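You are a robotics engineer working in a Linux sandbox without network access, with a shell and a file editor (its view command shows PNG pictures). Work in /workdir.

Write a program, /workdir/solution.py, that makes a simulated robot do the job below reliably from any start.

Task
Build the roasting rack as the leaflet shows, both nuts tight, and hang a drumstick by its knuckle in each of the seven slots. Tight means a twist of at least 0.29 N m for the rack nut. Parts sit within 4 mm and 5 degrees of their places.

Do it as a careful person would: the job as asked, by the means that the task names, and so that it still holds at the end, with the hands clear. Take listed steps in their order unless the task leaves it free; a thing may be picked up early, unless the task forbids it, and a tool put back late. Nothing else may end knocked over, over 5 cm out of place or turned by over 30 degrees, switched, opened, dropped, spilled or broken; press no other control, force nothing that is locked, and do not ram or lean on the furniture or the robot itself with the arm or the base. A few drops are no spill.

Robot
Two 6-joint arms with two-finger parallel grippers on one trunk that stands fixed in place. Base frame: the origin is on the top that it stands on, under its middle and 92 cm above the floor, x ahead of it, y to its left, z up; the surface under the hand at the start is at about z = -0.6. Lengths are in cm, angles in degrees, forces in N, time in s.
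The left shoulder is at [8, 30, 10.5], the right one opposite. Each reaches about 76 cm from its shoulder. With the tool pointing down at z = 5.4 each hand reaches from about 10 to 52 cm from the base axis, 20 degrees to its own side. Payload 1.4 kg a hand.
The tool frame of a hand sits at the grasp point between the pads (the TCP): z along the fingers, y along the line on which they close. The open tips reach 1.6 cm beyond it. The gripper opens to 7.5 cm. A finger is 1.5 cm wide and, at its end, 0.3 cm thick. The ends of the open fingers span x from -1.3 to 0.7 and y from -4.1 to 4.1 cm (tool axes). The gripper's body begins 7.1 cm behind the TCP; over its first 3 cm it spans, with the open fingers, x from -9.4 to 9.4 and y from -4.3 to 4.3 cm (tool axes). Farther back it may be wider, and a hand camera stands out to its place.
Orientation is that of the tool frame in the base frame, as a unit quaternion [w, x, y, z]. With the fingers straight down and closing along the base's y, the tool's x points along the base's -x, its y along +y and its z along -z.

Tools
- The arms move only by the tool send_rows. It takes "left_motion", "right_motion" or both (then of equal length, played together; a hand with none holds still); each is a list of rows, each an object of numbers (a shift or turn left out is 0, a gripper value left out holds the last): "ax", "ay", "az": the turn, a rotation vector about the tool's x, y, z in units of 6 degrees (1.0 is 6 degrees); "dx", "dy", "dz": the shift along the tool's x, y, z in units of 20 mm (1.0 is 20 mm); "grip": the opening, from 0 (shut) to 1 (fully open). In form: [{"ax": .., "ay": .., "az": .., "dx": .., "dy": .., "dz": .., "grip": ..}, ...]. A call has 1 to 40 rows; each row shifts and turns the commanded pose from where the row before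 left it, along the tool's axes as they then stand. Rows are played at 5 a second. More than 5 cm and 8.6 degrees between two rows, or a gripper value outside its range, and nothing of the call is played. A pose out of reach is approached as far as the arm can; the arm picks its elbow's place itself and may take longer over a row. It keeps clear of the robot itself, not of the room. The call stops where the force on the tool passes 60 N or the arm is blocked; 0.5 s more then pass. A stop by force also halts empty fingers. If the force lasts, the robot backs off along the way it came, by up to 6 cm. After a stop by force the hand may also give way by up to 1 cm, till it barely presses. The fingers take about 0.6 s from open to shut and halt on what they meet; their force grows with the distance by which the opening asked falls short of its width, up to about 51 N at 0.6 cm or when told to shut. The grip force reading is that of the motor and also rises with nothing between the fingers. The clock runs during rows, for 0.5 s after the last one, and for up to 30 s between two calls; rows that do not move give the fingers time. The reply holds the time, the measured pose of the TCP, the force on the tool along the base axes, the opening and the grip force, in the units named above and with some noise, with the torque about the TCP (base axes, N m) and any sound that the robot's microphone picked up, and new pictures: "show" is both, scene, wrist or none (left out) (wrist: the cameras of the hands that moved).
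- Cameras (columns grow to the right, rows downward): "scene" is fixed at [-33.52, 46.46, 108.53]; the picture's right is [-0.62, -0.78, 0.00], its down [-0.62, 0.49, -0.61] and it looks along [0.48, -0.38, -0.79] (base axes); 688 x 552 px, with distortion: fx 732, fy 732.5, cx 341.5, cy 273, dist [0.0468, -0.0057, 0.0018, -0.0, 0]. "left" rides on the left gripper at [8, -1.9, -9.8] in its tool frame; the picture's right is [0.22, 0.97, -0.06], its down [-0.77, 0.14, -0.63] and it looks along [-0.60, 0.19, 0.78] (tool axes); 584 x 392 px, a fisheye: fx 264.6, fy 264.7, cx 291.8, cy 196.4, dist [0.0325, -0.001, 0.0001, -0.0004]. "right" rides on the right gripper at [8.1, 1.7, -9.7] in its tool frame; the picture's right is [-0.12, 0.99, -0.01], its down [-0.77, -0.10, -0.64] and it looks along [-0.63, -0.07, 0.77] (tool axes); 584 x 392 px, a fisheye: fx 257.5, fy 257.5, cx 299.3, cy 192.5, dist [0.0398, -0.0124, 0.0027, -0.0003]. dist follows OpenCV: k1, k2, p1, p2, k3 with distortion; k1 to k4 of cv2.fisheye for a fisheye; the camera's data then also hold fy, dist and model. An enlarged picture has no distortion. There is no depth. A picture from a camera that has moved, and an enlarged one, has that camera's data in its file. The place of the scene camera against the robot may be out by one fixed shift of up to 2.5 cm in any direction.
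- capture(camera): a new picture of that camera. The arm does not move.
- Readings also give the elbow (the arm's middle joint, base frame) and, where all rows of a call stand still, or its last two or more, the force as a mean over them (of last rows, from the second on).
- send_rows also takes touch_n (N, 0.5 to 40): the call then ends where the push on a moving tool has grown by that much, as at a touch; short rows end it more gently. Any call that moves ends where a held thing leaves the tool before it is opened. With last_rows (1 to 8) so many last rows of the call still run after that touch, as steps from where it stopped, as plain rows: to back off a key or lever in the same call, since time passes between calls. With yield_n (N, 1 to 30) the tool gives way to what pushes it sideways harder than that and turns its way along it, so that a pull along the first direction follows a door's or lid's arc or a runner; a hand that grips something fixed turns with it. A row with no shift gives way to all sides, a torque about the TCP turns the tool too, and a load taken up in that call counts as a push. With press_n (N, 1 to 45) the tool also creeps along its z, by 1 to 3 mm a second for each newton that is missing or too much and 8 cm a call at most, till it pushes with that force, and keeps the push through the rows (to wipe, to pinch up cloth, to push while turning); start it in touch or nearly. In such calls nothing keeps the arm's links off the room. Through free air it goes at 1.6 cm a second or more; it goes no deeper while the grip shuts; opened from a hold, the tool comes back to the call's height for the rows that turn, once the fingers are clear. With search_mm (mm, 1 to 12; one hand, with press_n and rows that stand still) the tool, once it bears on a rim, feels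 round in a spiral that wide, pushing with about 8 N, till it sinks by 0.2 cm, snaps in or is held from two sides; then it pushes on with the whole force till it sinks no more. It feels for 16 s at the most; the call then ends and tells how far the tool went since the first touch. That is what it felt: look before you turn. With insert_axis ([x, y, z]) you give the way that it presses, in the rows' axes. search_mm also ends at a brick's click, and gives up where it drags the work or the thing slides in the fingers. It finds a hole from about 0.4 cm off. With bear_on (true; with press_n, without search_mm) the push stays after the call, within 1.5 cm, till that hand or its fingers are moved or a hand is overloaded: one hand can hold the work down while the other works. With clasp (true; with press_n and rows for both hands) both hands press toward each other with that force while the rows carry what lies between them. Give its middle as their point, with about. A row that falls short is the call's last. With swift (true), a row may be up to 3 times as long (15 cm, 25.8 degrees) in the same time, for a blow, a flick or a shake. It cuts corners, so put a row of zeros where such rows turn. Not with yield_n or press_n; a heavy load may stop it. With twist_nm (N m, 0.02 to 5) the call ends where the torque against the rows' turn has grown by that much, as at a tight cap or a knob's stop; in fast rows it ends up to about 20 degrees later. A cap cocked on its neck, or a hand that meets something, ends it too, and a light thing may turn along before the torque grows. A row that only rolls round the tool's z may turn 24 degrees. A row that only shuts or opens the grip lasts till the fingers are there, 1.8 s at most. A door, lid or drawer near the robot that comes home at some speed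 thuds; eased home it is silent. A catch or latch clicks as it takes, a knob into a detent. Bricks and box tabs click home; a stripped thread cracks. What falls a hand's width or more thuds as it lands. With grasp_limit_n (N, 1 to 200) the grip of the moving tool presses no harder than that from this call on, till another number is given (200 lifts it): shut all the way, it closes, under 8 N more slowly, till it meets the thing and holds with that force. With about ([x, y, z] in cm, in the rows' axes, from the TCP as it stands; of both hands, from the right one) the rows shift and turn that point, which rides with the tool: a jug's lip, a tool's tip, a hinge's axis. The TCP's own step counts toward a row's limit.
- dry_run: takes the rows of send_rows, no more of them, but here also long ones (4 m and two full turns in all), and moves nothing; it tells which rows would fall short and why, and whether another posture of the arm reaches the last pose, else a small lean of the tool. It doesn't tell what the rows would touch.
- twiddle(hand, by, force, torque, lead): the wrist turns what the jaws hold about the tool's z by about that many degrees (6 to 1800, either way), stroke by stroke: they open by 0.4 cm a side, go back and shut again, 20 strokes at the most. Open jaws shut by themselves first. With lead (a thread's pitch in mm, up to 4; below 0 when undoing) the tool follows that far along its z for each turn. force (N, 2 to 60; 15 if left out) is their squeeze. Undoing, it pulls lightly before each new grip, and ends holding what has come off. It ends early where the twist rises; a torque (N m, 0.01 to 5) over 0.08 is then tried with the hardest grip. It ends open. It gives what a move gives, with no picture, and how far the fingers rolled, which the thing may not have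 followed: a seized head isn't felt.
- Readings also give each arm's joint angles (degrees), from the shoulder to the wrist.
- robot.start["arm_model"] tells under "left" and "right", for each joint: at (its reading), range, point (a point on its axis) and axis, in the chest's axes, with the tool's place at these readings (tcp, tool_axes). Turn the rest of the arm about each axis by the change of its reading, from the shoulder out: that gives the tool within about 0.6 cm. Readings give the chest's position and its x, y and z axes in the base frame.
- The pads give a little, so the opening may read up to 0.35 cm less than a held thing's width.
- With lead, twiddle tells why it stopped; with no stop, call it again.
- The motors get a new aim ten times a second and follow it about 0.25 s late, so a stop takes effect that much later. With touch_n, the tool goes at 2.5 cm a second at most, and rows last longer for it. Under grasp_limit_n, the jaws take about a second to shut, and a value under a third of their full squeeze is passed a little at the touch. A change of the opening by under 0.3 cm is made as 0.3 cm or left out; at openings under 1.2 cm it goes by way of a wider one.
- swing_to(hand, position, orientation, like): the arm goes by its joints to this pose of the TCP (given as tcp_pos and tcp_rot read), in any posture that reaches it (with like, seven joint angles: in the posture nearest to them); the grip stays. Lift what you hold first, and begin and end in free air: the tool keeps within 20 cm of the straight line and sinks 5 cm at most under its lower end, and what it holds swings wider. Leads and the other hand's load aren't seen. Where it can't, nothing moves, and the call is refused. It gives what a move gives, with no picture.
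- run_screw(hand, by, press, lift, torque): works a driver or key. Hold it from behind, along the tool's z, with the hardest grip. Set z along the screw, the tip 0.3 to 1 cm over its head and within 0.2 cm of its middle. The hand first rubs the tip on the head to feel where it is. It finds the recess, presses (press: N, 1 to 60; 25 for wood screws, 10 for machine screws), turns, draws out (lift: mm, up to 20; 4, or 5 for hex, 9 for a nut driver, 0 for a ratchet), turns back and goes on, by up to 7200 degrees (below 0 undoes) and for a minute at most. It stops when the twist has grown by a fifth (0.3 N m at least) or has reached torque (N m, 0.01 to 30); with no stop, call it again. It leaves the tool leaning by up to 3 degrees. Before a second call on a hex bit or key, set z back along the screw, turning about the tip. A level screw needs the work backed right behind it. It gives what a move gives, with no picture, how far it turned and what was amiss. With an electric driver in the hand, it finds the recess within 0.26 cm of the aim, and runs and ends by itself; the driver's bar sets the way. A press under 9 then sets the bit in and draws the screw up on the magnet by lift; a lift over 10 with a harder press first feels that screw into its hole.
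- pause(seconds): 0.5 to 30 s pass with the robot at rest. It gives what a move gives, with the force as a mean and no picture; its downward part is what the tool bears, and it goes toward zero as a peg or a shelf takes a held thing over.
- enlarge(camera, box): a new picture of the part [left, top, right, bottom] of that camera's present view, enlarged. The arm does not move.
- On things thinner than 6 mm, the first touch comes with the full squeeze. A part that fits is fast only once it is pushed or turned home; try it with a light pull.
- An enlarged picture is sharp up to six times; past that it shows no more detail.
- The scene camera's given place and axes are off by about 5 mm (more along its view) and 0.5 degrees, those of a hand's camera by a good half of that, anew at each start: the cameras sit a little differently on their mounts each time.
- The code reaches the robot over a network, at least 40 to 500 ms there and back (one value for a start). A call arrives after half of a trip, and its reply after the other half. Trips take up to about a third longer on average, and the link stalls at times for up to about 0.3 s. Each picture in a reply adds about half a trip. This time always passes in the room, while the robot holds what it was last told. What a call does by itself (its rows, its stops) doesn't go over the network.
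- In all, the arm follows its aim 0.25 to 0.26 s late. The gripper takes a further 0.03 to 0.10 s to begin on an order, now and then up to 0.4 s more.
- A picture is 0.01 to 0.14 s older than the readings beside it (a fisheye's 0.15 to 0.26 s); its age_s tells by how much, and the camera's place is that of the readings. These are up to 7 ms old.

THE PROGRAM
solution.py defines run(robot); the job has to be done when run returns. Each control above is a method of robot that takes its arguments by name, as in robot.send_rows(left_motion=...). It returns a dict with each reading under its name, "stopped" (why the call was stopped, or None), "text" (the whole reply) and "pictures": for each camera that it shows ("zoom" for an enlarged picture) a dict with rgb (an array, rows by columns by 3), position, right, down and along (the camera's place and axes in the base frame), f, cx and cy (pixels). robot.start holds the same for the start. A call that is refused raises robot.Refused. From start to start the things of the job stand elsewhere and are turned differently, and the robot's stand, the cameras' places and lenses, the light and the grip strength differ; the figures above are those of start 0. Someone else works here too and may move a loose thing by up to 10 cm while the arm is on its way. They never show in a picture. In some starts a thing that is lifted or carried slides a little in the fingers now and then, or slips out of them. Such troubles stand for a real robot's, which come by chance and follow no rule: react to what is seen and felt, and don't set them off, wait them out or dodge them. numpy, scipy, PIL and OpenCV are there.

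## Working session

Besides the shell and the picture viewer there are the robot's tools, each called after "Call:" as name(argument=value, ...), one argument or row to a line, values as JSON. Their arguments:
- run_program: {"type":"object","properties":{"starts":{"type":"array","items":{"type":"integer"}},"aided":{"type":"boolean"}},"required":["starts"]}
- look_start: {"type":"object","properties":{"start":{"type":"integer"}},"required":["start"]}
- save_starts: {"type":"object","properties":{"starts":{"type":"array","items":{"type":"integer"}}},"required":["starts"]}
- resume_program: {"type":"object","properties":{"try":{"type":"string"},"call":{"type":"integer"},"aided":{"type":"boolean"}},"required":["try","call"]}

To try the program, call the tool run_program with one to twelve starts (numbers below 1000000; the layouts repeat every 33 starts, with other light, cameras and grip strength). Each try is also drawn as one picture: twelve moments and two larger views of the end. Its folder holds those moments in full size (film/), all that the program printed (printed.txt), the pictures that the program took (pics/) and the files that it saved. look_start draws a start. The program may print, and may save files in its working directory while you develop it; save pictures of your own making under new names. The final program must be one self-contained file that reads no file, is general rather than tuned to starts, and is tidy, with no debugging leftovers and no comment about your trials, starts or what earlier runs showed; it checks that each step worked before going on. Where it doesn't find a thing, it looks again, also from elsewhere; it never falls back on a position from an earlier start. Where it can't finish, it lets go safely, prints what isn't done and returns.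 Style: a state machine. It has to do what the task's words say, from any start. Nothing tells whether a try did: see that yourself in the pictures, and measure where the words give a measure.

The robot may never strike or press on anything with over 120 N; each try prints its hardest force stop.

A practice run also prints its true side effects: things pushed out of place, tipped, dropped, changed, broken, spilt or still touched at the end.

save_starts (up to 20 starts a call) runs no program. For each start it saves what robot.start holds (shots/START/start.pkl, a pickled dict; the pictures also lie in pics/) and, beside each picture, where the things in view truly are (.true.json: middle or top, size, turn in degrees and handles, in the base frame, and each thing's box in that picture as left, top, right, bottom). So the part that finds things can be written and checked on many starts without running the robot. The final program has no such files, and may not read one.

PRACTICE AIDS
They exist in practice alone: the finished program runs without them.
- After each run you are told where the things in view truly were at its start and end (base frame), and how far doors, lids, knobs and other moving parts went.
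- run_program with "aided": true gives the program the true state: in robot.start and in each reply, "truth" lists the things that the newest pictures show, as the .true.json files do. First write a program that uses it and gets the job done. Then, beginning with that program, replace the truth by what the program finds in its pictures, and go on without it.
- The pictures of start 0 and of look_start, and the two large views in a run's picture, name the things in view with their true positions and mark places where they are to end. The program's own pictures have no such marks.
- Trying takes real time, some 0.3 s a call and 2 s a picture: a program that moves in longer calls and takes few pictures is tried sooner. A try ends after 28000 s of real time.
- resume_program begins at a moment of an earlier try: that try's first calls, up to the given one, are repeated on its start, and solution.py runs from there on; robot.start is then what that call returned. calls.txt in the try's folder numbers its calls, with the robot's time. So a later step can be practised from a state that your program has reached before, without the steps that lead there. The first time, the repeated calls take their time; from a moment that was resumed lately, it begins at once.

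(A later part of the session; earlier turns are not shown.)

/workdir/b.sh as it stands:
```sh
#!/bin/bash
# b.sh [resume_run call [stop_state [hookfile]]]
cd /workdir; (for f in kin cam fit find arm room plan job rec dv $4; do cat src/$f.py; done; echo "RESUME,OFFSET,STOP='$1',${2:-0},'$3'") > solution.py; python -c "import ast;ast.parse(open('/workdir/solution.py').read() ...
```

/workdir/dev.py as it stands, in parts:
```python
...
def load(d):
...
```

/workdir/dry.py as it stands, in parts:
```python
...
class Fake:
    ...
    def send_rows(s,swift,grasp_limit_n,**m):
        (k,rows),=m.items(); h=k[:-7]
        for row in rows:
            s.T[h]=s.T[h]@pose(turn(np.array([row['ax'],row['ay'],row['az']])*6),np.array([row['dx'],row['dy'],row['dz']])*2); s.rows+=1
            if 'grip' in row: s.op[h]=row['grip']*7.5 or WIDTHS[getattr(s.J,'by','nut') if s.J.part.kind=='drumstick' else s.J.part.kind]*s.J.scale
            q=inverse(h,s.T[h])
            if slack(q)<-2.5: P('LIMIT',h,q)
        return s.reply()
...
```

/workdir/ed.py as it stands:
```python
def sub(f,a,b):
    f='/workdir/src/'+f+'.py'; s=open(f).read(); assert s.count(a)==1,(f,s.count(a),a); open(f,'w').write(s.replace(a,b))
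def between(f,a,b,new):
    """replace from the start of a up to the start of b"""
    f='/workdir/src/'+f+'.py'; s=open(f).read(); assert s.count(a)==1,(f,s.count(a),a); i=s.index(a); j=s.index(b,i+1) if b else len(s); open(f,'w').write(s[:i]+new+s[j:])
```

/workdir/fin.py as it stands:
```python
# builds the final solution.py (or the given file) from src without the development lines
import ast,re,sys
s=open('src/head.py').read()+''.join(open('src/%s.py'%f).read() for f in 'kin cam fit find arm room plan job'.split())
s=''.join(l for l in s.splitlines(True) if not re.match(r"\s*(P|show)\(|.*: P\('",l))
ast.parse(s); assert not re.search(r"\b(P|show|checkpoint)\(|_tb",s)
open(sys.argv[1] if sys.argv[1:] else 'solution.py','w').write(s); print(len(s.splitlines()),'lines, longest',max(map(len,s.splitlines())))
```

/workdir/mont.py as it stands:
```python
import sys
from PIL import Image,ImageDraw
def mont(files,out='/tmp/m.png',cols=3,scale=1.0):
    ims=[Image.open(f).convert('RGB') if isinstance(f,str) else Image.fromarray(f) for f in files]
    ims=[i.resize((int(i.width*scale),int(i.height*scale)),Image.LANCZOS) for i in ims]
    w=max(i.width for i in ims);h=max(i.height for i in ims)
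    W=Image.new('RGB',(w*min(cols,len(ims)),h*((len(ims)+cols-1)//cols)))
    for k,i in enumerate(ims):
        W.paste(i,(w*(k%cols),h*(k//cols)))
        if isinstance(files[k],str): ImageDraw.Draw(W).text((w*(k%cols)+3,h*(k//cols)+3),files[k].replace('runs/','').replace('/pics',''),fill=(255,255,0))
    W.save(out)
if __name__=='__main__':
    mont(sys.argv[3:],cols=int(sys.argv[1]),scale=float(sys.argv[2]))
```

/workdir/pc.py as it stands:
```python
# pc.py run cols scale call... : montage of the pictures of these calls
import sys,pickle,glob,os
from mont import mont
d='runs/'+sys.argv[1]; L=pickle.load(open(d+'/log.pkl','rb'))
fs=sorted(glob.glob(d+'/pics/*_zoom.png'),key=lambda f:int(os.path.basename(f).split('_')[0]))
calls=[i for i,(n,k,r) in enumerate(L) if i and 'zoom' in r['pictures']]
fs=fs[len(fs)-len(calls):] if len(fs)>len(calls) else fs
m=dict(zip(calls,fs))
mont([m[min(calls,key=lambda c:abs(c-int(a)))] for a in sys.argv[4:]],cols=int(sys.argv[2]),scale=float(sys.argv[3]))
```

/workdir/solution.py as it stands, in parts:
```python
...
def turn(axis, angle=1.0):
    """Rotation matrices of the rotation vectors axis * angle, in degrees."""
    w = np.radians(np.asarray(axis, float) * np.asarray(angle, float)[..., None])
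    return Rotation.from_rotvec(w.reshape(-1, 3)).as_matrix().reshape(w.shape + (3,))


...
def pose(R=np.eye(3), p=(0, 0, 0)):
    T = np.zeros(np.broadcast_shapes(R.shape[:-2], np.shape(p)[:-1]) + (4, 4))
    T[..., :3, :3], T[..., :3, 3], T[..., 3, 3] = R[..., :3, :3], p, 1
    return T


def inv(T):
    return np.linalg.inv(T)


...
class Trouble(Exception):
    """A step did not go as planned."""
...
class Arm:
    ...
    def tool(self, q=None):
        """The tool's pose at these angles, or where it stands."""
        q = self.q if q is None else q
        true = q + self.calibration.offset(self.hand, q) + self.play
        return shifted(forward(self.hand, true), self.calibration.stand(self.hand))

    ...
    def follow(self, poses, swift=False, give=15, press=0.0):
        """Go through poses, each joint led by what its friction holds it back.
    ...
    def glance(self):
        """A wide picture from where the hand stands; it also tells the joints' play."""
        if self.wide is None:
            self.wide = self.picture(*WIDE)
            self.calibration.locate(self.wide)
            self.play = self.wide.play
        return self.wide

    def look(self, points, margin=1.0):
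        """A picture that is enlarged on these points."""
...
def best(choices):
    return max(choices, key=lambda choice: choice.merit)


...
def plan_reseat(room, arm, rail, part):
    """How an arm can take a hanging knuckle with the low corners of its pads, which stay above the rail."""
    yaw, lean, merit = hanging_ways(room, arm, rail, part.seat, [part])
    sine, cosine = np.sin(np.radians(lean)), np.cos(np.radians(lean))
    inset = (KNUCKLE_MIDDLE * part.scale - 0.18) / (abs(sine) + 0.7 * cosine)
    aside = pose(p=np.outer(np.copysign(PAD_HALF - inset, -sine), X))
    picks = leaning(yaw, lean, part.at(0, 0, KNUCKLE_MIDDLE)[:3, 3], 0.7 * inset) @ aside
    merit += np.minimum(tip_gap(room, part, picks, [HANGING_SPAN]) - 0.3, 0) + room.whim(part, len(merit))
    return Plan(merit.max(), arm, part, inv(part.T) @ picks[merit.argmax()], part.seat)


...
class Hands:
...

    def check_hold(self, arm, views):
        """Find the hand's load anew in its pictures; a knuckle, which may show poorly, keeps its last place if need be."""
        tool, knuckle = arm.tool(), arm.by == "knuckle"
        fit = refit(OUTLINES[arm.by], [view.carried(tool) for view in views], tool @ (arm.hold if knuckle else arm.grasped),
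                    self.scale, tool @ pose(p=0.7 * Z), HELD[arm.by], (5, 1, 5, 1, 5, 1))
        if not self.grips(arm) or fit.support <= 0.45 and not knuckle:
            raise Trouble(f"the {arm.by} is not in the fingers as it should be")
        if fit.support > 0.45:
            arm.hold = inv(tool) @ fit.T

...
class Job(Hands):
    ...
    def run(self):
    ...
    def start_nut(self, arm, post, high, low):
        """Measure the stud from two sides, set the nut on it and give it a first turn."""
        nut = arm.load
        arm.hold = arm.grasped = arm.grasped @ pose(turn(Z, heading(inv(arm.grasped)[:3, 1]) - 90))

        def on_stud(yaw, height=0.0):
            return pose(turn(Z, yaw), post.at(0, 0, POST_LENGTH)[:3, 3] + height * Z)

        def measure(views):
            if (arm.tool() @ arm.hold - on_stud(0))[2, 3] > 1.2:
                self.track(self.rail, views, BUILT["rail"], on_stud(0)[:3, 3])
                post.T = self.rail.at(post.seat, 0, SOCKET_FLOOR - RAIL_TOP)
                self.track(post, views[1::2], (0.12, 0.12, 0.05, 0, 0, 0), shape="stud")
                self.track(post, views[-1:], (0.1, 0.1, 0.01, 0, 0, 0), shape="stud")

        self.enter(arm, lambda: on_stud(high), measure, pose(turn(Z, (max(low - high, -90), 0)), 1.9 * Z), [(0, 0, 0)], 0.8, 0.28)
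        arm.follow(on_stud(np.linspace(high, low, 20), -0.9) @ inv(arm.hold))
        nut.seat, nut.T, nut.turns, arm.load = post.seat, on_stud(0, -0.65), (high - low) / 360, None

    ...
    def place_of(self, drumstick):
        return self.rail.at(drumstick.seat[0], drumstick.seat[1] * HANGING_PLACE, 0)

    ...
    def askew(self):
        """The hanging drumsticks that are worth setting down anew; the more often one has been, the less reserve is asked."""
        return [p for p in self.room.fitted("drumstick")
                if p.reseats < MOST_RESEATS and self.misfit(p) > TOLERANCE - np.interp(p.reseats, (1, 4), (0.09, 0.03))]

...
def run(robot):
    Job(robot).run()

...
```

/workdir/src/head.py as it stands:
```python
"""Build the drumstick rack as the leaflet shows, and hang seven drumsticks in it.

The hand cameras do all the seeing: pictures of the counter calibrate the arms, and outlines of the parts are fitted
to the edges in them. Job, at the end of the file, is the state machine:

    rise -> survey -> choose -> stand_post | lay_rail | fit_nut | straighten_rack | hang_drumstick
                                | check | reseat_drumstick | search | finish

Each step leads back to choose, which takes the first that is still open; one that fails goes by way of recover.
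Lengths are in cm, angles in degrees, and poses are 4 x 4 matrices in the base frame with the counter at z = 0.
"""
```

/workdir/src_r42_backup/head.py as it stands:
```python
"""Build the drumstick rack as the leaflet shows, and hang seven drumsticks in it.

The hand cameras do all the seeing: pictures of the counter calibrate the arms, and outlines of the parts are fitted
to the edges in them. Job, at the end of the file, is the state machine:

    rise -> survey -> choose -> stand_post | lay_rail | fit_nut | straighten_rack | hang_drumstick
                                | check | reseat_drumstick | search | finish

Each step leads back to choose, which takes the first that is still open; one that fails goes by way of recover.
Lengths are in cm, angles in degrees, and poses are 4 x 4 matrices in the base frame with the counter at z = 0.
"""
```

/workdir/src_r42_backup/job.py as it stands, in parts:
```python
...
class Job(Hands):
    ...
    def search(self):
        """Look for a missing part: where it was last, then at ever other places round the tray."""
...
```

```bash
cd /workdir && cat > gl.py <<'E'
import sys,glob,re,numpy as np
np.set_printoptions(precision=2,suppress=True,linewidth=200)
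num=lambda s:[float(x) for x in re.findall(r'-?\d+\.?\d*(?:e-?\d+)?',s)]
for g in sys.argv[1:]:
  for d in sorted(glob.glob('runs/'+g)):
    L=open(d+'/out.txt').read().split('\n')
    le=[num(l) for l in L if '] lean ' in l]; ro=[num(l) for l in L if '] rocked' in l]
    h={}; s={}
    for l in L:
        if '] hung' in l: v=num(l); h.setdefault(tuple(v[1:3]),v[4])
        if '] slant' in l and len(h)==7: v=num(l); s.setdefault(tuple(v[1:3]),v)
    if not s: continue
    fr=sorted(k for k in s if k[1]<0)
    print(d[5:8],d[14:],'lean',[(v[2],v[3]) for v in le],'rock',[(v[2],v[4]) for v in ro[::2]],'tilt %.1f'%np.median([v[6] for v in s.values()]),'glide',np.array([-(s[k][4]-1.88-h[k]) for k in fr]),'cock',sum(abs(v[5])>4 for v in s.values()))
E
python gl.py '041*' '042*' '039*'; cat rl2.py | head -30
```

```text
041 147 lean [(-0.05, 1.25), (-0.13, 1.67)] rock [(0.68, -3.3)] tilt -0.3 glide [ 0.19 -0.35  0.27  0.37] cock 0
041 150 lean [(0.02, 0.77), (-0.09, 1.42)] rock [(0.49, -2.7)] tilt -0.4 glide [-0.07 -0.13 -0.1   0.16] cock 0
041 151 lean [(-0.15, 2.23), (-0.02, 1.8)] rock [(0.39, -4.7)] tilt -0.3 glide [0.07 0.05 0.26 0.18] cock 0
041 152 lean [(-0.16, 2.54), (-0.03, 2.18)] rock [(0.5, -2.8)] tilt -0.0 glide [-0.01 -0.08  0.39  0.04] cock 0
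041 155 lean [(-0.06, 1.96), (-0.08, 1.73)] rock [(0.59, -1.8)] tilt 0.1 glide [ 0.13 -0.03  0.08  0.08] cock 1
041 156 lean [(-0.11, 2.14), (-0.14, 2.2)] rock [(0.51, -2.4)] tilt -0.2 glide [-0.18  0.24  0.27  0.18] cock 0
041 157 lean [(-0.28, 2.74), (0.07, 1.71)] rock [(0.47, -2.2)] tilt -0.3 glide [ 0.31 -0.06 -0.05 -0.08] cock 0
041 159 lean [(-0.35, 2.95), (0.05, 1.66)] rock [(0.65, -1.2)] tilt -0.1 glide [0.19 0.06 0.42 0.17] cock 0
041 162 lean [(-0.17, 2.09), (-0.16, 2.33)] rock [(0.57, -2.2)] tilt -0.6 glide [-0.11  0.06  0.23  0.08] cock 0
041 164 lean [(-0.03, 2.29), (0.05, 1.86)] rock [(0.39, -2.6)] tilt 0.4 glide [0.28 0.22 0.22 0.37] cock 1
042 165 lean [(-0.29, 2.67), (-0.16, 2.24)] rock [(0.72, -1.6)] tilt -0.0 glide [0.48 0.26 0.19 0.36] cock 1
042 166 lean [(-0.27, 3.03), (0.02, 2.16)] rock [(0.59, -4.2)] tilt 0.1 glide [0.12 0.35 0.06 0.09] cock 2
042 171 lean [(-0.14, 1.87), (-0.19, 1.9)] rock [(0.48, -2.6)] tilt 0.1 glide [ 0.08 -0.01  0.17  0.3 ] cock 0
042 172 lean [(-0.12, 1.58), (-0.13, 1.11)] rock [(0.51, -2.9)] tilt 0.4 glide [0.82 0.38 0.28 0.77] cock 2
042 176 lean [(-0.44, 2.94), (0.03, 1.79)] rock [(0.78, -3.1)] tilt -0.6 glide [-0.25 -0.54 -0.06 -0.18] cock 0
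042 177 lean [(-0.08, 2.09), (-0.09, 1.64)] rock [(0.36, -3.0)] tilt -0.1 glide [ 0.36  0.46  0.12 -0.02] cock 1
042 181 lean [(-0.21, 2.14), (0.0, 1.93)] rock [(0.66, -3.1)] tilt 0.1 glide [-0.    0.17  0.27  0.07] cock 0
042 182 lean [(-0.36, 3.12), (0.12, 1.62)] rock [(0.83, -2.4)] tilt 0.3 glide [-0.03 -0.21  0.2   0.02] cock 0
042 196 lean [(-0.31, 3.16), (-0.17, 2.83)] rock [(0.75, -2.4)] tilt -0.2 glide [-0.06  0.03  0.16  0.47] cock 0
039 107 lean [(-0.29, 2.79), (-0.16, 1.74)] rock [(0.61, -2.6)] tilt -0.2 glide [ 0.11  0.1  -0.12  0.05] cock 0
039 108 lean [(-0.2, 2.14), (0.06, 1.04)] rock [(0.57, -2.1)] tilt -0.0 glide [ 0.2   0.19 -0.43 -0.07] cock 0
039 111 lean [(-0.15, 1.57), (-0.16, 1.79)] rock [(0.38, -4.0)] tilt 0.0 glide [ 0.29  0.39 -0.03  0.1 ] cock 0
039 112 lean [(-0.19, 2.76), (0.09, 1.87)] rock [(0.52, -3.2)] tilt -0.1 glide [-0.16 -0.06 -0.29 -0.21] cock 0
039 114 lean [(-0.12, 1.07), (-0.29, 0.95), (-0.24, 0.78), (-0.25, 0.22), (-0.29, 0.67)] rock [(0.49, -1.0), (0.67, -0.9)] tilt 0.8 glide [0.41 0.19 0.74] cock 0
039 139 lean [(-0.13, 1.9), (-0.22, 1.73)] rock [(0.49, -4.1)] tilt -0.6 glide [-0.07  0.41  0.34 -0.17] cock 0
# rail's y (cm, + = back) relative to the tray as last measured by rack_lean; at hangs (h) and checks (c)
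import sys,re,glob,numpy as np
for d in sorted(sum([glob.glob('runs/'+g) for g in sys.argv[1:]],[])):
    t=open(d+'/out.txt').read()
    L=list(re.finditer(r'\[(\d+)\] lean \[(.*?)\] \[.*?\] \S+ \[(.*?)\]',t))
    if 'hung' not in t or not L: continue
    A=lambda s:np.array(s.split(),float)
    F=[(int(m[1]),A(m[2])) for m in re.finditer(r'\[(\d+)\] +fit\d+ rail \[(.*?)\]',t)]
    c0=int(L[-1][1]); lean=A(L[-1][2])[1]; p0=[p for c,p in F if c<=c0][-1]
    ev=sorted([(int(m[1]),'h') for m in re.finditer(r'\[(\d+)\] held',t)]+list({(int(m[1]),'c') for m in re.finditer(r'\[(\d+)\] seen nut',t) if int(m[1])>c0}))
    print(d[5:],'%.2f |'%lean,' '.join('%s%.2f'%(k,lean+([p for c,p in F if c<=h][-1]-p0)[0]) for h,k in ev))
```

```bash
cd /workdir && cat > ne.py <<'E'
import sys,glob,re,numpy as np,pickle
np.set_printoptions(precision=2,suppress=True,linewidth=200)
num=lambda s:[float(x) for x in re.findall(r'-?\d+\.?\d*(?:e-?\d+)?',s)]
for g in sys.argv[1:]:
  for d in sorted(glob.glob('runs/'+g)):
    L=open(d+'/out.txt').read().split('\n'); log=pickle.load(open(d+'/log.pkl','rb'))
    for i,l in enumerate(L):
        if ' fetch nut' in l: hand='left' if ' left ' in l else 'right'
        if '] stroke' in l and 'fit' in L[i+1] and 'LLLL' in L[i+1]:
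            j=next((k for k in range(i+2,len(L)) if 'braced' in L[k] or 'STATE' in L[k] or ' nut ' in L[k] and L[k].endswith(' LL')),len(L))
            ev=[x for x in L[i:j] if re.search(r'\] (below|circled|pushed)',x)]
            if not ev: continue
            n=int(num(ev[-1])[0]); 
            if n+2>=len(log): continue
            z=[log[k][2][hand+'_tcp_pos'][2] for k in (n,n+1)]
            f=next((num(x.split(' nut ')[1]) for x in L[j:j+4] if ' fit' in x and ' nut ' in x),None)
            print(d[5:8],d[14:],hand[0],' '.join('%s%.2f'%(x.split()[1][0],num(x)[3]) for x in ev[-5:]),'lat %.2f'%np.hypot(*num(ev[-1])[1:3]),'F',num(ev[-1])[6],'dz %.2f'%(z[1]-z[0]),'then',f and f[3:7])
E
python ne.py '041*' '042*' '039*'
```

```text
041 147 r b-0.61 p-0.63 lat 0.19 F 1.0 dz -0.18 then [-0.07, -0.17, 0.02, 0.0]
041 147 l c0.06 b0.05 c0.06 b-0.25 p-0.56 lat 0.20 F 3.6 dz -0.11 then [-0.15, 0.04, 0.06, 0.0]
041 150 r b-0.57 p-0.55 lat 0.12 F 2.1 dz -0.07 then [-0.04, 0.05, 0.1, -0.0]
041 150 l b-0.01 c-0.01 c0.00 c-0.53 p-0.55 lat 0.07 F 2.0 dz -0.06 then [0.32, -0.34, 0.08, -0.0]
041 151 r b-0.50 p-0.65 lat 0.07 F 1.4 dz -0.06 then [0.06, -0.17, -0.01, -0.0]
041 151 l b-0.35 p-0.71 lat 0.06 F 2.8 dz -0.32 then [-0.13, -0.15, -0.02, -0.0]
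041 152 r b-0.44 p-0.46 lat 0.14 F 3.6 dz -0.04 then [0.12, -0.15, 0.03, 0.0]
041 152 l b-0.42 p-0.63 lat 0.01 F 1.9 dz -0.09 then [-0.05, -0.01, 0.06, -0.0]
041 155 r b-0.65 p-0.65 lat 0.24 F 3.0 dz -0.04 then [-0.06, -0.12, 0.02, -0.0]
041 155 l b-0.47 p-0.68 lat 0.13 F 0.0 dz -0.08 then [-0.07, -0.09, 0.04, -0.0]
041 156 r b-0.49 p-0.59 lat 0.02 F 1.8 dz -0.04 then [-0.01, -0.06, 0.04, -0.0]
041 156 l b-0.49 p-0.49 lat 0.11 F 4.0 dz -0.09 then [-0.11, -0.13, 0.04, 0.0]
041 157 r b-0.60 p-0.59 lat 0.13 F 4.7 dz -0.06 then [0.01, -0.01, 0.07, 0.0]
041 157 l b-0.49 p-0.55 lat 0.10 F 3.4 dz -0.04 then [-0.02, -0.06, 0.07, -0.0]
041 159 r b-0.61 p-0.60 lat 0.22 F 2.0 dz -0.04 then [-0.06, -0.09, 0.04, -0.0]
041 159 l b-0.41 p-0.68 lat 0.08 F 3.6 dz -0.14 then [-0.02, -0.05, 0.02, -0.0]
041 162 r b-0.58 p-0.59 lat 0.21 F 2.2 dz -0.05 then [-0.04, -0.12, 0.05, -0.0]
041 162 l b-0.49 p-0.56 lat 0.14 F 2.6 dz -0.06 then [-0.03, -0.1, 0.06, -0.0]
041 164 r b-0.52 p-0.64 lat 0.16 F 0.7 dz -0.03 then [-0.02, 0.03, 0.06, 0.0]
041 164 r b-0.58 p-0.63 lat 0.09 F 3.0 dz -0.02 then [-0.05, -0.05, 0.07, -0.0]
042 165 r b-0.45 p-0.53 lat 0.04 F 1.4 dz -0.08 then [-0.08, 0.0, 0.06, 0.0]
042 165 l b-0.36 p-0.43 lat 0.11 F 3.4 dz -0.06 then [-0.03, 0.01, 0.11, -0.0]
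042 166 r b-0.51 p-0.50 lat 0.14 F 4.4 dz -0.02 then [-0.01, -0.0, 0.07, -0.0]
042 166 l b-0.47 p-0.47 lat 0.14 F 3.7 dz -0.08 then [-0.07, 0.04, 0.09, -0.0]
042 171 r c-0.02 b-0.04 c-0.04 b-0.48 p-0.46 lat 0.21 F 2.2 dz -0.04 then [0.1, -0.04, 0.07, 0.0]
042 171 l b0.09 c0.11 c0.12 c-0.36 p-0.36 lat 0.18 F 3.6 dz -0.04 then [-0.11, 0.06, 0.06, 0.0]
042 172 r b-0.49 p-0.49 lat 0.39 F 4.0 dz -0.01 then [-0.11, 0.06, 0.08, -0.0]
042 172 l b-0.55 p-0.55 lat 0.13 F 2.5 dz -0.08 then [-0.1, 0.1, 0.08, -0.0]
042 174 r b0.01 c-0.20 c-0.38 p-0.39 lat 0.32 F 4.4 dz -0.25 then [0.02, -1.22, 0.33, 0.0]
042 176 r b-0.48 p-0.59 lat 0.11 F 0.5 dz -0.06 then [-0.07, -0.13, 0.03, -0.0]
042 176 l c0.03 c0.05 c0.08 b-0.55 p-0.58 lat 0.37 F 3.2 dz -0.16 then [-0.16, -0.21, 0.01, 0.0]
042 177 r b-0.64 p-0.65 lat 0.19 F 2.3 dz -0.04 then [0.08, -0.11, -0.0, -0.0]
042 177 l b-0.48 p-0.76 lat 0.02 F 0.5 dz -0.09 then [-0.1, -0.15, 0.02, -0.0]
042 181 r b-0.64 p-0.66 lat 0.23 F 2.2 dz -0.06 then [-0.14, -0.05, 0.02, -0.0]
042 181 l b-0.39 p-0.68 lat 0.07 F 2.1 dz -0.06 then [-0.14, -0.04, 0.05, -0.0]
042 182 r b-0.50 p-0.53 lat 0.22 F 4.1 dz -0.06 then [-0.05, -0.13, 0.01, -0.0]
042 182 l b-0.49 p-0.65 lat 0.04 F 1.5 dz -0.05 then [-0.06, 0.05, 0.03, -0.0]
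042 196 r b-0.41 p-0.58 lat 0.09 F 0.5 dz -0.11 then [-0.04, -0.06, 0.05, -0.0]
042 196 l b-0.50 p-0.51 lat 0.13 F 0.6 dz -0.11 then [-0.14, -0.1, 0.08, 0.0]
039 107 r b-0.47 p-0.46 lat 0.17 F 2.3 dz -0.05 then [0.01, 0.04, 0.08, 0.0]
039 107 l b0.03 c-0.44 p-0.43 lat 0.07 F 3.0 dz -0.09 then [-0.05, -0.0, 0.11, -0.0]
039 108 r b-0.55 p-0.57 lat 0.16 F 1.5 dz -0.10 then [0.08, -0.22, 0.1, 0.0]
039 108 l c0.07 c0.08 c0.08 b-0.26 p-0.49 lat 0.14 F 3.4 dz 0.00 then [-0.06, 0.04, 0.09, -0.0]
039 110 r b-0.52 p-0.58 lat 0.27 F 0.8 dz -0.07 then [-0.01, -0.02, 0.03, -0.0]
039 110 l b-0.32 p-0.54 lat 0.05 F 2.2 dz -0.21 then [-0.23, -0.12, 0.08, 0.0]
039 111 r b-0.62 p-0.62 lat 0.19 F 1.2 dz -0.05 then [0.01, -0.09, 0.02, -0.0]
039 111 l b-0.49 p-0.66 lat 0.04 F 1.0 dz -0.10 then [-0.13, -0.16, 0.01, -0.0]
039 112 r b-0.46 p-0.51 lat 0.07 F 2.4 dz -0.03 then [0.01, -0.02, 0.09, -0.0]
039 112 l b-0.45 p-0.55 lat 0.04 F 1.0 dz -0.11 then [-0.01, -0.01, 0.08, -0.0]
039 114 r b-0.59 p-0.58 lat 0.34 F 2.2 dz -0.23 then [-0.2, -0.13, 0.04, 0.0]
039 114 r b-0.49 p-0.55 lat 0.20 F 3.6 dz -0.15 then [-0.1, -0.1, 0.07, -0.0]
039 116 r b-0.54 p-0.58 lat 0.18 F 1.4 dz -0.07 then [-0.1, -0.12, 0.03, -0.0]
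039 116 l b-0.33 p-0.53 lat 0.11 F 2.3 dz -0.09 then [-0.12, 0.03, 0.05, -0.0]
039 121 r b-0.51 p-0.70 lat 0.20 F 2.4 dz -0.01 then [-0.05, -0.21, -0.05, -0.0]
039 121 l b-0.39 p-0.68 lat 0.09 F 1.6 dz -0.09 then [-0.15, -0.1, 0.02, -0.0]
039 135 r b-0.52 p-0.61 lat 0.20 F 0.1 dz -0.02 then [-0.09, -0.19, -0.03, -0.0]
039 135 l b-0.36 p-0.73 lat 0.07 F 1.7 dz -0.13 then [-0.39, -0.32, -0.12, 0.0]
039 139 r b-0.53 p-0.55 lat 0.24 F 2.9 dz -0.05 then [-0.04, -0.07, 0.06, -0.0]
039 139 l b-0.33 p-0.48 lat 0.04 F 2.6 dz -0.10 then [-0.13, -0.13, 0.08, 0.0]
```

```bash
cd /workdir && python - <<'E'
import cv2,numpy as np,glob
d='runs/042_start174/'
a=cv2.imread(d+'fit020.jpg'); b=cv2.imread(d+'fit022.jpg')
print(sorted(glob.glob(d+'pics/*'))[50:80:3])
cv2.imwrite('/tmp/a.png',cv2.resize(np.hstack([a[:,-584:],b]),None,fx=.8,fy=.8))
E
python pc.py 042_start174 2 0.8 191 192; python jq.py 042_start174 192 207 | cut -c1-200
```

```text
['runs/042_start174/pics/073_zoom.json', 'runs/042_start174/pics/074_zoom.png', 'runs/042_start174/pics/078_zoom.json', 'runs/042_start174/pics/082_zoom.png', 'runs/042_start174/pics/094_zoom.json', 'runs/042_start174/pics/095_zoom.png', 'runs/042_start174/pics/098_zoom.json', 'runs/042_start174/pics/104_zoom.png', 'runs/042_start174/pics/116_zoom.json', 'runs/042_start174/pics/117_zoom.png']
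193 r 3 q 1.0 -27.1 113.1 86.3 19.7 58.4 | c-q -0.4 -0.5 1.1 -0.5 0.4 0.4 | p 20.9 -27.7 17.3 | F 1 0 2 tz -0.02 op 2.67  
194 r 4 q 1.0 -27.1 113.2 86.2 19.6 58.3 | c-q -0.2 0.5 1.5 0.2 -0.4 0.3 | p 21.0 -27.7 17.3 | F -0 -1 7 tz 0.01 op 2.67  
195 r 12 q 0.8 -27.1 113.7 85.9 19.9 58.4 | c-q 0.1 -0.0 1.5 0.3 -0.9 0.0 | p 20.9 -27.6 17.1 | F 1 -1 5 tz 0.04 op 2.66  
196 r 12 q 0.8 -26.9 113.9 86.0 19.6 58.4 | c-q 0.1 -0.3 1.3 0.1 -0.7 -0.0 | p 20.8 -27.8 16.9 | F -0 -1 2 tz 0.06 op 2.64  
197 r 2 q 0.7 -27.6 114.5 84.9 19.8 58.6 | c-q 0.1 -0.4 1.3 -0.4 -0.2 0.1 | p 21.1 -27.7 16.8 | F 1 -0 4 tz 0.03 op 2.62  
198 r 20 q 14.6 -27.5 114.8 84.8 -17.5 -61.9 | c-q 0.3 0.3 0.3 0.5 0.4 -0.5 | p 21.1 -27.4 16.6 | F 0 0 4 tz 0.00 op 2.62  
199 l 1 q 4.2 -20.5 83.8 84.9 0.8 0.3 | c-q 0.7 -0.5 0.4 0.3 -0.7 -0.2 | p 26.8 31.7 28.9 | F 1 -1 0 tz -0.01 op 1.10 G1.1 
200 l 18 q -71.3 17.1 68.2 76.6 -2.9 -4.7 | c-q -0.6 0.5 -0.2 -0.2 -0.3 -0.0 | p 17.4 -5.2 19.6 | F -1 3 -2 tz 0.01 op 1.10  
202 l 4 q -71.5 16.7 75.7 69.9 -3.8 -4.9 | c-q -0.2 -1.1 0.6 -0.3 -0.2 -0.3 | p 17.2 -5.7 16.6 | F 1 -4 2 tz -0.01 op 1.10  
203 l 1 q -71.5 16.7 76.2 70.0 -3.7 -5.0 | c-q -0.4 -0.1 0.3 0.1 -0.0 -0.1 | p 17.1 -5.5 16.3 | F 1 -2 2 tz 0.06 op 1.10  
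204 l 3 q -71.8 16.8 76.7 69.3 -3.7 -4.7 | c-q -0.1 -0.4 0.9 -0.7 -0.2 -0.2 | p 17.0 -5.7 16.0 | F 0 -0 1 tz -0.02 op 1.10  
205 l 4 q -71.7 16.9 77.4 69.7 -3.7 -5.1 | c-q -0.2 0.6 0.8 0.1 0.2 0.1 | p 17.0 -5.3 15.6 | F 1 -1 3 tz 0.05 op 1.10  
206 r 1 q 14.6 -27.4 114.8 84.9 -17.6 -61.9 | c-q 0.2 0.3 0.3 0.5 0.5 -0.4 | p 21.1 -27.4 16.6 | F 0 0 0 tz 0.04 op 4.83 G4.8 
207 r 8 q 2.0 -27.0 115.6 84.5 18.9 57.0 | c-q -0.3 0.1 -0.7 0.5 0.3 0.8 | p 20.8 -27.6 16.2 | F 1 1 -1 tz -0.05 op 4.83  
```

View /tmp/a.png

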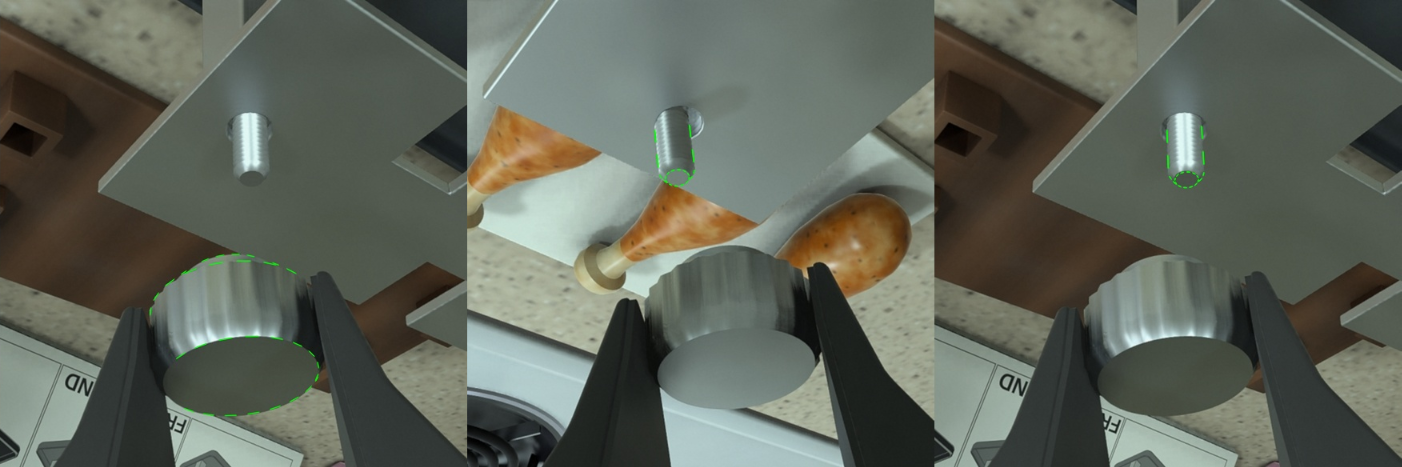

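View /tmp/m.png

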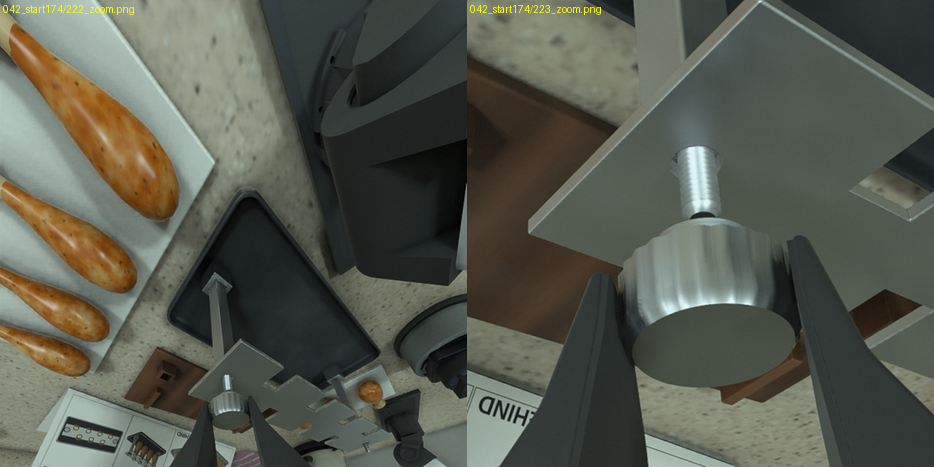

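```bash
cd /workdir && python rl2.py '042*' '041*' | cut -c1-170; python - <<'E'
import pickle
log=pickle.load(open('/workdir/runs/042_start174/log.pkl','rb'))
open('/workdir/solution.py','w').write('def run(robot):\n    robot.enlarge(**%r)\n    robot.send_rows(**%r)\n    robot.enlarge(**%r)\n'%({'camera':'right','box':[float(x) for x in log[192][1]['box']]},log[198][1],{'camera':'right','box':[float(x) for x in log[192][1]['box']]}))
E
grep -n "^19[6-8]" runs/042_start174/calls.txt | cut -c1-150
```

```text
041_start147 -0.13 | h0.05 h-0.33 h-0.31 h-0.62 h-0.34 h-0.13 h-0.41 c-0.04 c-0.02 c-0.03 c-0.01 c-0.04 c-0.04 c-0.03
041_start150 -0.09 | h-0.05 h-0.06 h-0.11 c-0.19 h-0.32 h-0.23 h-0.19 h-0.12 c-0.05
041_start151 -0.02 | h-0.08 h-0.15 h-0.15 h-0.21 h-0.13 h-0.19 c-0.09 h-0.16 c-0.07 c-0.01
041_start152 -0.03 | h-0.30 h0.11 h-0.31 h-0.12 h-0.29 h-0.07 h-0.17 c-0.08 c-0.24 c-0.04
041_start155 -0.08 | h-0.30 h-0.12 h-0.48 h-0.23 h-0.31 h-0.30 h-0.09 c0.00 c-0.05 c-0.04
041_start156 -0.14 | h-0.21 h-0.20 h-0.29 h-0.07 h-0.29 h-0.12 h-0.13 c-0.07 c-0.09
041_start157 0.07 | h-0.17 h0.12 h0.04 h-0.03 h-0.01 h0.11 h0.06 c0.02 c-0.06 c-0.04
041_start159 0.05 | h-0.06 h-0.11 h-0.28 h-0.20 h-0.14 h-0.07 h-0.18 c-0.06 c0.04
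041_start162 -0.16 | h-0.11 h-0.30 h-0.43 h-0.46 h-0.30 h-0.36 h-0.37 c-0.20 c-0.20
041_start164 0.05 | h-0.34 h-0.19 h-0.26 h-0.49 h-0.26 h-0.27 h-0.39 c-0.10 c-0.10
042_start165 -0.16 | h-0.46 h-0.22 h-0.39 h-0.47 h-0.17 h-0.16 h0.03 c-0.13 c-0.09 c-0.10
042_start166 0.02 | h-0.17 h-0.06 h-0.18 h-0.03 h-0.10 h0.14 h0.12 c0.01 c0.02 c0.03
042_start171 -0.19 | h-0.46 h-0.28 h-0.50 h-0.37 h-0.25 h-0.15 h-0.25 c-0.23 c-0.18 c-0.21 c-0.19 c-0.22
042_start172 -0.13 | h-0.45 h-0.51 h-0.52 h-0.70 h-0.48 h-0.33 h-0.20 c-0.39 c-0.42 c-0.40 c-0.42 c-0.42 c-0.02 h-0.29 h-0.21 c-0.05
042_start176 0.03 | h0.27 h0.40 h0.23 h-0.00 h-0.10 h-0.01 h0.01 c-0.05 c-0.12 c-0.11
042_start177 -0.09 | h-0.46 h-0.34 h-0.05 h-0.06 h-0.08 h-0.07 h-0.05 c-0.08 c-0.10
042_start181 0.00 | h-0.02 h-0.12 h-0.17 h-0.09 h-0.06 h-0.06 h-0.23 c-0.01
042_start182 0.12 | h0.00 h0.02 h0.23 h0.00 h-0.07 h-0.19 h0.06 c-0.15 c-0.04
042_start196 -0.17 | h-0.16 h-0.15 h-0.22 h-0.33 h-0.24 h-0.29 h-0.22 c-0.10 c-0.06
196:196 403.1 s send_rows
197:197 404.2 s send_rows
198:198 409.1 s send_rows
```

Call:
resume_program(
  try="042_start174",
  call=197,
)

```text
start 174: the program ran to its end; ended at 410 s after 3 calls; force stops 0; side effects: roast nut is still touched; picture: runs/043_start174/film.png
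truly, at the start (base frame, cm): drip tray middle [18.1, -15.1, 0.6], turned -77.0 degrees; rack post middle [30.8, 0.4, 7.8], turned 101.0 degrees; rack post middle [34.6, -21.5, 7.8], turned 94.0 degrees; slotted rail middle [41.0, -9.6, 1.3], turned -87.0 degrees; chicken drumstick middle [10.5, 9.6, 1.6], turned -173.0 degrees; chicken drumstick middle [17.4, 10.4, 1.6], turned -173.0 degrees; chicken drumstick middle [24.3, 11.3, 1.6], turned -173.0 degrees; chicken drumstick middle [20.7, -40.0, 1.6], turned 9.0 degrees; chicken drumstick middle [27.9, -38.8, 1.6], turned 9.0 degrees; chicken drumstick middle [35.1, -37.6, 1.6], turned 9.0 degrees; chicken drumstick middle [42.3, -36.4, 1.6], turned 9.0 degrees; rack nut middle [32.4, -7.0, 0.8], turned 89.0 degrees; rack nut middle [34.0, -14.1, 0.8], turned -125.0 degrees; kettle middle [31.4, 34.5, 10.4], turned -82.0 degrees; kettle lid middle [31.1, 37.3, 20.5], turned to -0.0 degrees (shut 0.0, open 82.0); kettle base middle [31.1, 37.5, 0.2], turned -81.0 degrees
truly, at the end (base frame, cm): drip tray middle [18.1, -15.1, 0.6], turned -77.0 degrees; rack post middle [21.0, -27.5, 7.4], turned 103.0 degrees; rack post middle [15.2, -2.7, 7.4], turned -167.0 degrees; slotted rail middle [18.2, -15.0, 13.8], turned -76.0 degrees; chicken drumstick middle [10.5, 9.6, 1.6], turned -173.0 degrees; chicken drumstick middle [17.4, 10.4, 1.6], turned -173.0 degrees; chicken drumstick middle [24.3, 11.3, 1.6], turned -173.0 degrees; chicken drumstick middle [20.7, -40.0, 1.6], turned 9.0 degrees; chicken drumstick middle [27.9, -38.8, 1.6], turned 9.0 degrees; chicken drumstick middle [35.1, -37.6, 1.6], turned 9.0 degrees; chicken drumstick middle [42.3, -36.4, 1.6], turned 9.0 degrees; rack nut middle [31.9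, -6.2, 0.8], turned 92.0 degrees; rack nut middle [21.4, -27.7, 15.7], turned 90.0 degrees; kettle lid middle [31.1, 37.3, 20.5], turned to -0.0 degrees (shut 0.0, open 82.0); long chicken board middle [31.5, -38.3, -0.5], turned -81.0 degrees; kettle middle [31.4, 34.5, 10.4], turned -82.0 degrees
truly, parts that move: kettle lid turns from 0 (shut) to 82 (open) degrees: -0 at the start, -0 to -0 on the way, -0 at the end; kettle switch turns from 0 (shut) to 14 (open) degrees: 0 at the start, 0 to 0 on the way, 0 at the end; top left unit drawer slides from 0 (shut) to 475 (open) mm: 0 at the start, 0 to 0 on the way, 0 at the end
```

```bash
cd /workdir; ./b.sh; ls runs/043_start174/pics | tail -6; python - <<'E'
import cv2,numpy as np,glob
f=sorted(glob.glob('/workdir/runs/043_start174/pics/*zoom.png'))[-2:]
cv2.imwrite('/tmp/a.png',np.hstack([cv2.imread(x) for x in f]))
E
```

```text
231_zoom.json
231_zoom.png
233_zoom.json
233_zoom.png
```

View /tmp/a.png

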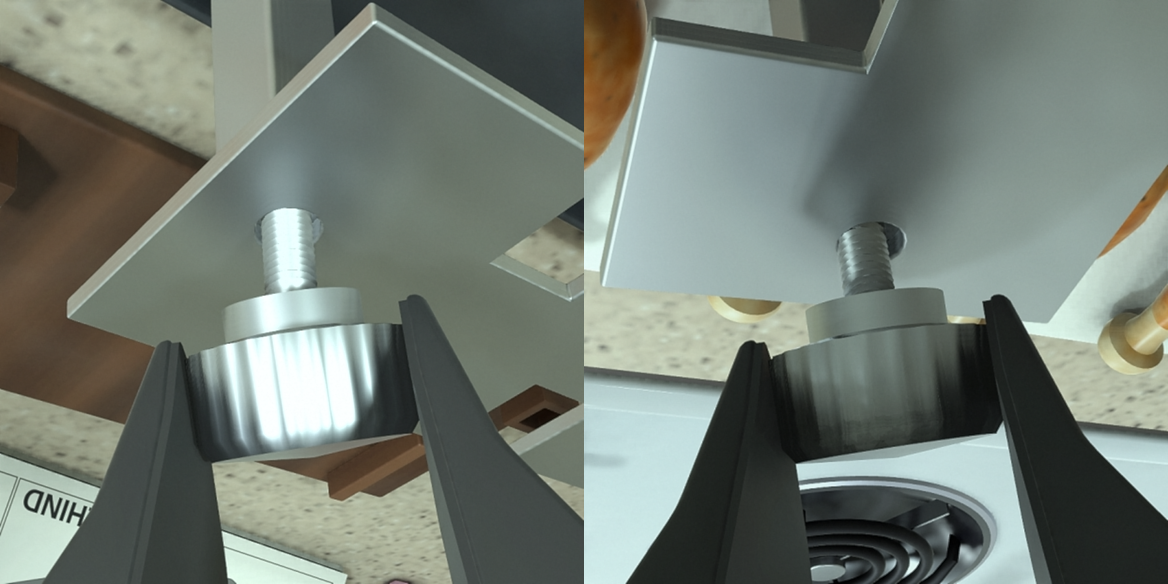

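```bash
cd /workdir; grep -n "def refit" -A22 src/fit.py; grep -n "def start_nut" -A22 src/job.py | tail -8; grep -n "def askew" -A26 src/job.py | cut -c1-170
```

```text
188:def refit(outline, views, guess, scale, frame, spread, wider=4):
189-    """A fit near the guess or, where that is clearly better, so many times farther from it."""
190-    near = Fit(outline, views, guess, scale, frame, spread)
191-    if near.support > 0.85:
192-        return near
193-    far = Fit(outline, views, guess, scale, frame, np.multiply(spread, wider))
194-    far = Fit(outline, views, far.T, scale, frame, spread)
195-    return far if far.support > near.support + 0.1 else near
586-        self.enter(arm, lambda: on_stud(high), measure, pose(turn(Z, (max(low - high, -90), 0)), 1.9 * Z), [(0, 0, 0)], 0.8, 0.28)
587-        arm.follow(on_stud(np.linspace(high, low, 20), -0.9) @ inv(arm.hold))
588-        nut.seat, nut.T, nut.turns, arm.load = post.seat, on_stud(0, -0.65), (high - low) / 360, None
589-
590-    def brace(self, helper, spot):
591-        """Bear on the rack with a hand's fingertips, so that it can't turn with a nut; tells whether there was a way."""
592-        helper.grip(BRACING_SPAN)
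593-        try:
781:    def askew(self):
782-        """The hanging drumsticks that are worth setting down anew; the more often one has been, the less reserve is asked."""
783-        return [p for p in self.room.fitted("drumstick")
784-                if p.reseats < MOST_RESEATS and self.misfit(p) > TOLERANCE - np.interp(p.reseats, (1, 4), (0.09, 0.03))]
785-
786-    def reseat_drumstick(self):
787-        """Lift a drumstick that hangs askew just off the rail, and set it down again, allowing for its skid outward."""
788-        part = self.askew()[0]
789-        outward = part.seat[1] * (inv(self.place_of(part)) @ part.T)[1, 3]
790-        part.skid = np.clip(part.skid + outward / 2, -0.1, 0.25) if part.reseats else 0.12
791-        part.T, part.reseats = pose(self.rail.T, part.T[:3, 3]), part.reseats + 1
792-        plan = best(plan_reseat(self.room, arm, self.rail, part) for arm in self.arms)
793-        arm, _, slot = self.take(plan, "knuckle")
794-        self.seize(plan, "knuckle")
795-        arm.grip(0, CARRYING_PINCH)
796-        tool = arm.tool()
797-        arm.follow([shifted(tool, 0.3 * Z)])
798-        arm.creep(self.over_slot(arm, tool, slot, -part.skid, 0.25))
799-        P('reheld', arm.opening - WIDTHS['knuckle'] * self.scale, arm.grip_force, 'tip', float(lowest_tip(inv(self.rail.T) @ tool, arm.opening)), apply(arm.hold, KNUC
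800-        self.let_go(arm, part, self.place_of(part))
801-        return "check"
802-
803-    # Checking, recovering and ending
804-    def check(self):
805-        """Look over the rack from several sides, and find each of its topmost parts anew."""
806-        topped = self.rail.seat is not None
807-        base, height = (self.rail, RAIL_TOP) if topped else (self.tray, RAIL_TOP / 2)
```

```bash
cd /workdir && cat > /tmp/e.py <<'E'
import sys; sys.path.insert(0,'/workdir')
from ed import *
sub('job','''        arm.follow(on_stud(np.linspace(high, low, 20), -0.9) @ inv(arm.hold))
''','''        self.check_hold(arm, [arm.glance(), arm.look(on_stud(0)[:3, 3], 3)], 0.6)
        if (arm.tool() @ arm.hold)[2, 2] < math.cos(math.radians(10)) or (arm.tool() @ arm.hold - on_stud(0))[2, 3] > -0.2:
            raise Trouble("the nut has given way in the fingers instead of going on its stud")
        arm.follow(on_stud(np.linspace(high, low, 20), -0.9) @ inv(arm.hold))
''')
sub('job','"""Measure the stud from two sides, set the nut on it and give it a first turn."""','"""Measure the stud from two sides, set the nut on it, see that it sits square and give it a first turn."""')
sub('job','def check_hold(self, arm, views):','def check_hold(self, arm, views, needed=0.45):')
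sub('job','fit.support <= 0.45 and not knuckle','fit.support <= needed and not knuckle')
sub('job','''        if fit.support > 0.45:
            arm.hold = inv(tool) @ fit.T''','''        if fit.support > needed:
            arm.hold = inv(tool) @ fit.T''')
between('job','    def reseat_drumstick(self):','        plan = best(plan_reseat','''    def outward(self, drumstick):
        """How far a hanging knuckle is off its place toward the slot's mouth."""
        return drumstick.seat[1] * (inv(self.place_of(drumstick)) @ drumstick.T)[1, 3]

    def reseat_drumstick(self):
        """Of the drumsticks that hang askew, lift the one nearest to falling and set it down again, allowing for its skid."""
        part = max(self.askew(), key=self.outward)
        part.skid = np.clip(part.skid + self.outward(part) / 2, -0.1, 0.17) if part.reseats else 0.12
        part.T, part.reseats = pose(self.rail.T, part.T[:3, 3]), part.reseats + 1
''')
sub('plan','part.scale - 0.18)','part.scale - 0.2)')
E
python /tmp/e.py && ./b.sh 042_start174 169 check; grep -h " nut .*LLLL$" runs/04[12]*/out.txt | sed -E 's/.*sup ([0-9.]+).*/\1/' | sort -n | head -8 | xargs
```

```text
0.11 0.14 0.33 0.48 0.50 0.62 0.64 0.64
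```

Call:
resume_program(
  try="042_start174",
  call=169,
)

```text
start 174: the program ran to its end; ended at 694 s after 240 calls; force stops 0; side effects: none; picture: runs/044_start174/film.png
truly, at the start (base frame, cm): drip tray middle [18.1, -15.1, 0.6], turned -77.0 degrees; rack post middle [30.8, 0.4, 7.8], turned 101.0 degrees; rack post middle [34.6, -21.5, 7.8], turned 94.0 degrees; slotted rail middle [41.0, -9.6, 1.3], turned -87.0 degrees; chicken drumstick middle [10.5, 9.6, 1.6], turned -173.0 degrees; chicken drumstick middle [17.4, 10.4, 1.6], turned -173.0 degrees; chicken drumstick middle [24.3, 11.3, 1.6], turned -173.0 degrees; chicken drumstick middle [20.7, -40.0, 1.6], turned 9.0 degrees; chicken drumstick middle [27.9, -38.8, 1.6], turned 9.0 degrees; chicken drumstick middle [35.1, -37.6, 1.6], turned 9.0 degrees; chicken drumstick middle [42.3, -36.4, 1.6], turned 9.0 degrees; rack nut middle [32.4, -7.0, 0.8], turned 89.0 degrees; rack nut middle [34.0, -14.1, 0.8], turned -125.0 degrees; kettle middle [31.4, 34.5, 10.4], turned -82.0 degrees; kettle lid middle [31.1, 37.3, 20.5], turned to -0.0 degrees (shut 0.0, open 82.0); kettle base middle [31.1, 37.5, 0.2], turned -81.0 degrees
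truly, at the end (base frame, cm): drip tray middle [18.1, -15.2, 0.6], turned -77.0 degrees; rack post middle [21.0, -27.6, 7.4], turned 102.0 degrees; rack post middle [15.2, -2.8, 7.4], turned -167.0 degrees; slotted rail middle [18.2, -15.2, 13.8], turned -77.0 degrees; chicken drumstick middle [10.5, 9.6, 1.6], turned -173.0 degrees; chicken drumstick middle [17.4, 10.4, 1.6], turned -173.0 degrees; chicken drumstick middle [24.3, 11.3, 1.6], turned -173.0 degrees; chicken drumstick middle [20.7, -40.0, 1.6], turned 9.0 degrees; chicken drumstick middle [27.9, -38.8, 1.6], turned 9.0 degrees; chicken drumstick middle [35.1, -37.6, 1.6], turned 9.0 degrees; chicken drumstick middle [42.3, -36.4, 1.6], turned 9.0 degrees; rack nut middle [31.9, -6.2, 0.8], turned 92.0 degrees; rack nut middle [21.0, -27.6, 14.9], turned -116.0 degrees; kettle lid middle [31.1, 37.3, 20.5], turned to -0.0 degrees (shut 0.0, open 82.0); kettle middle [31.4, 34.5, 10.4], turned -82.0 degrees; long chicken board middle [31.5, -38.3, -0.5], turned -81.0 degrees
truly, parts that move: kettle lid turns from 0 (shut) to 82 (open) degrees: -0 at the start, -0 to -0 on the way, -0 at the end; kettle switch turns from 0 (shut) to 14 (open) degrees: 0 at the start, 0 to 0 on the way, 0 at the end; top left unit drawer slides from 0 (shut) to 475 (open) mm: 0 at the start, 0 to 0 on the way, 0 at the end
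CUT
```

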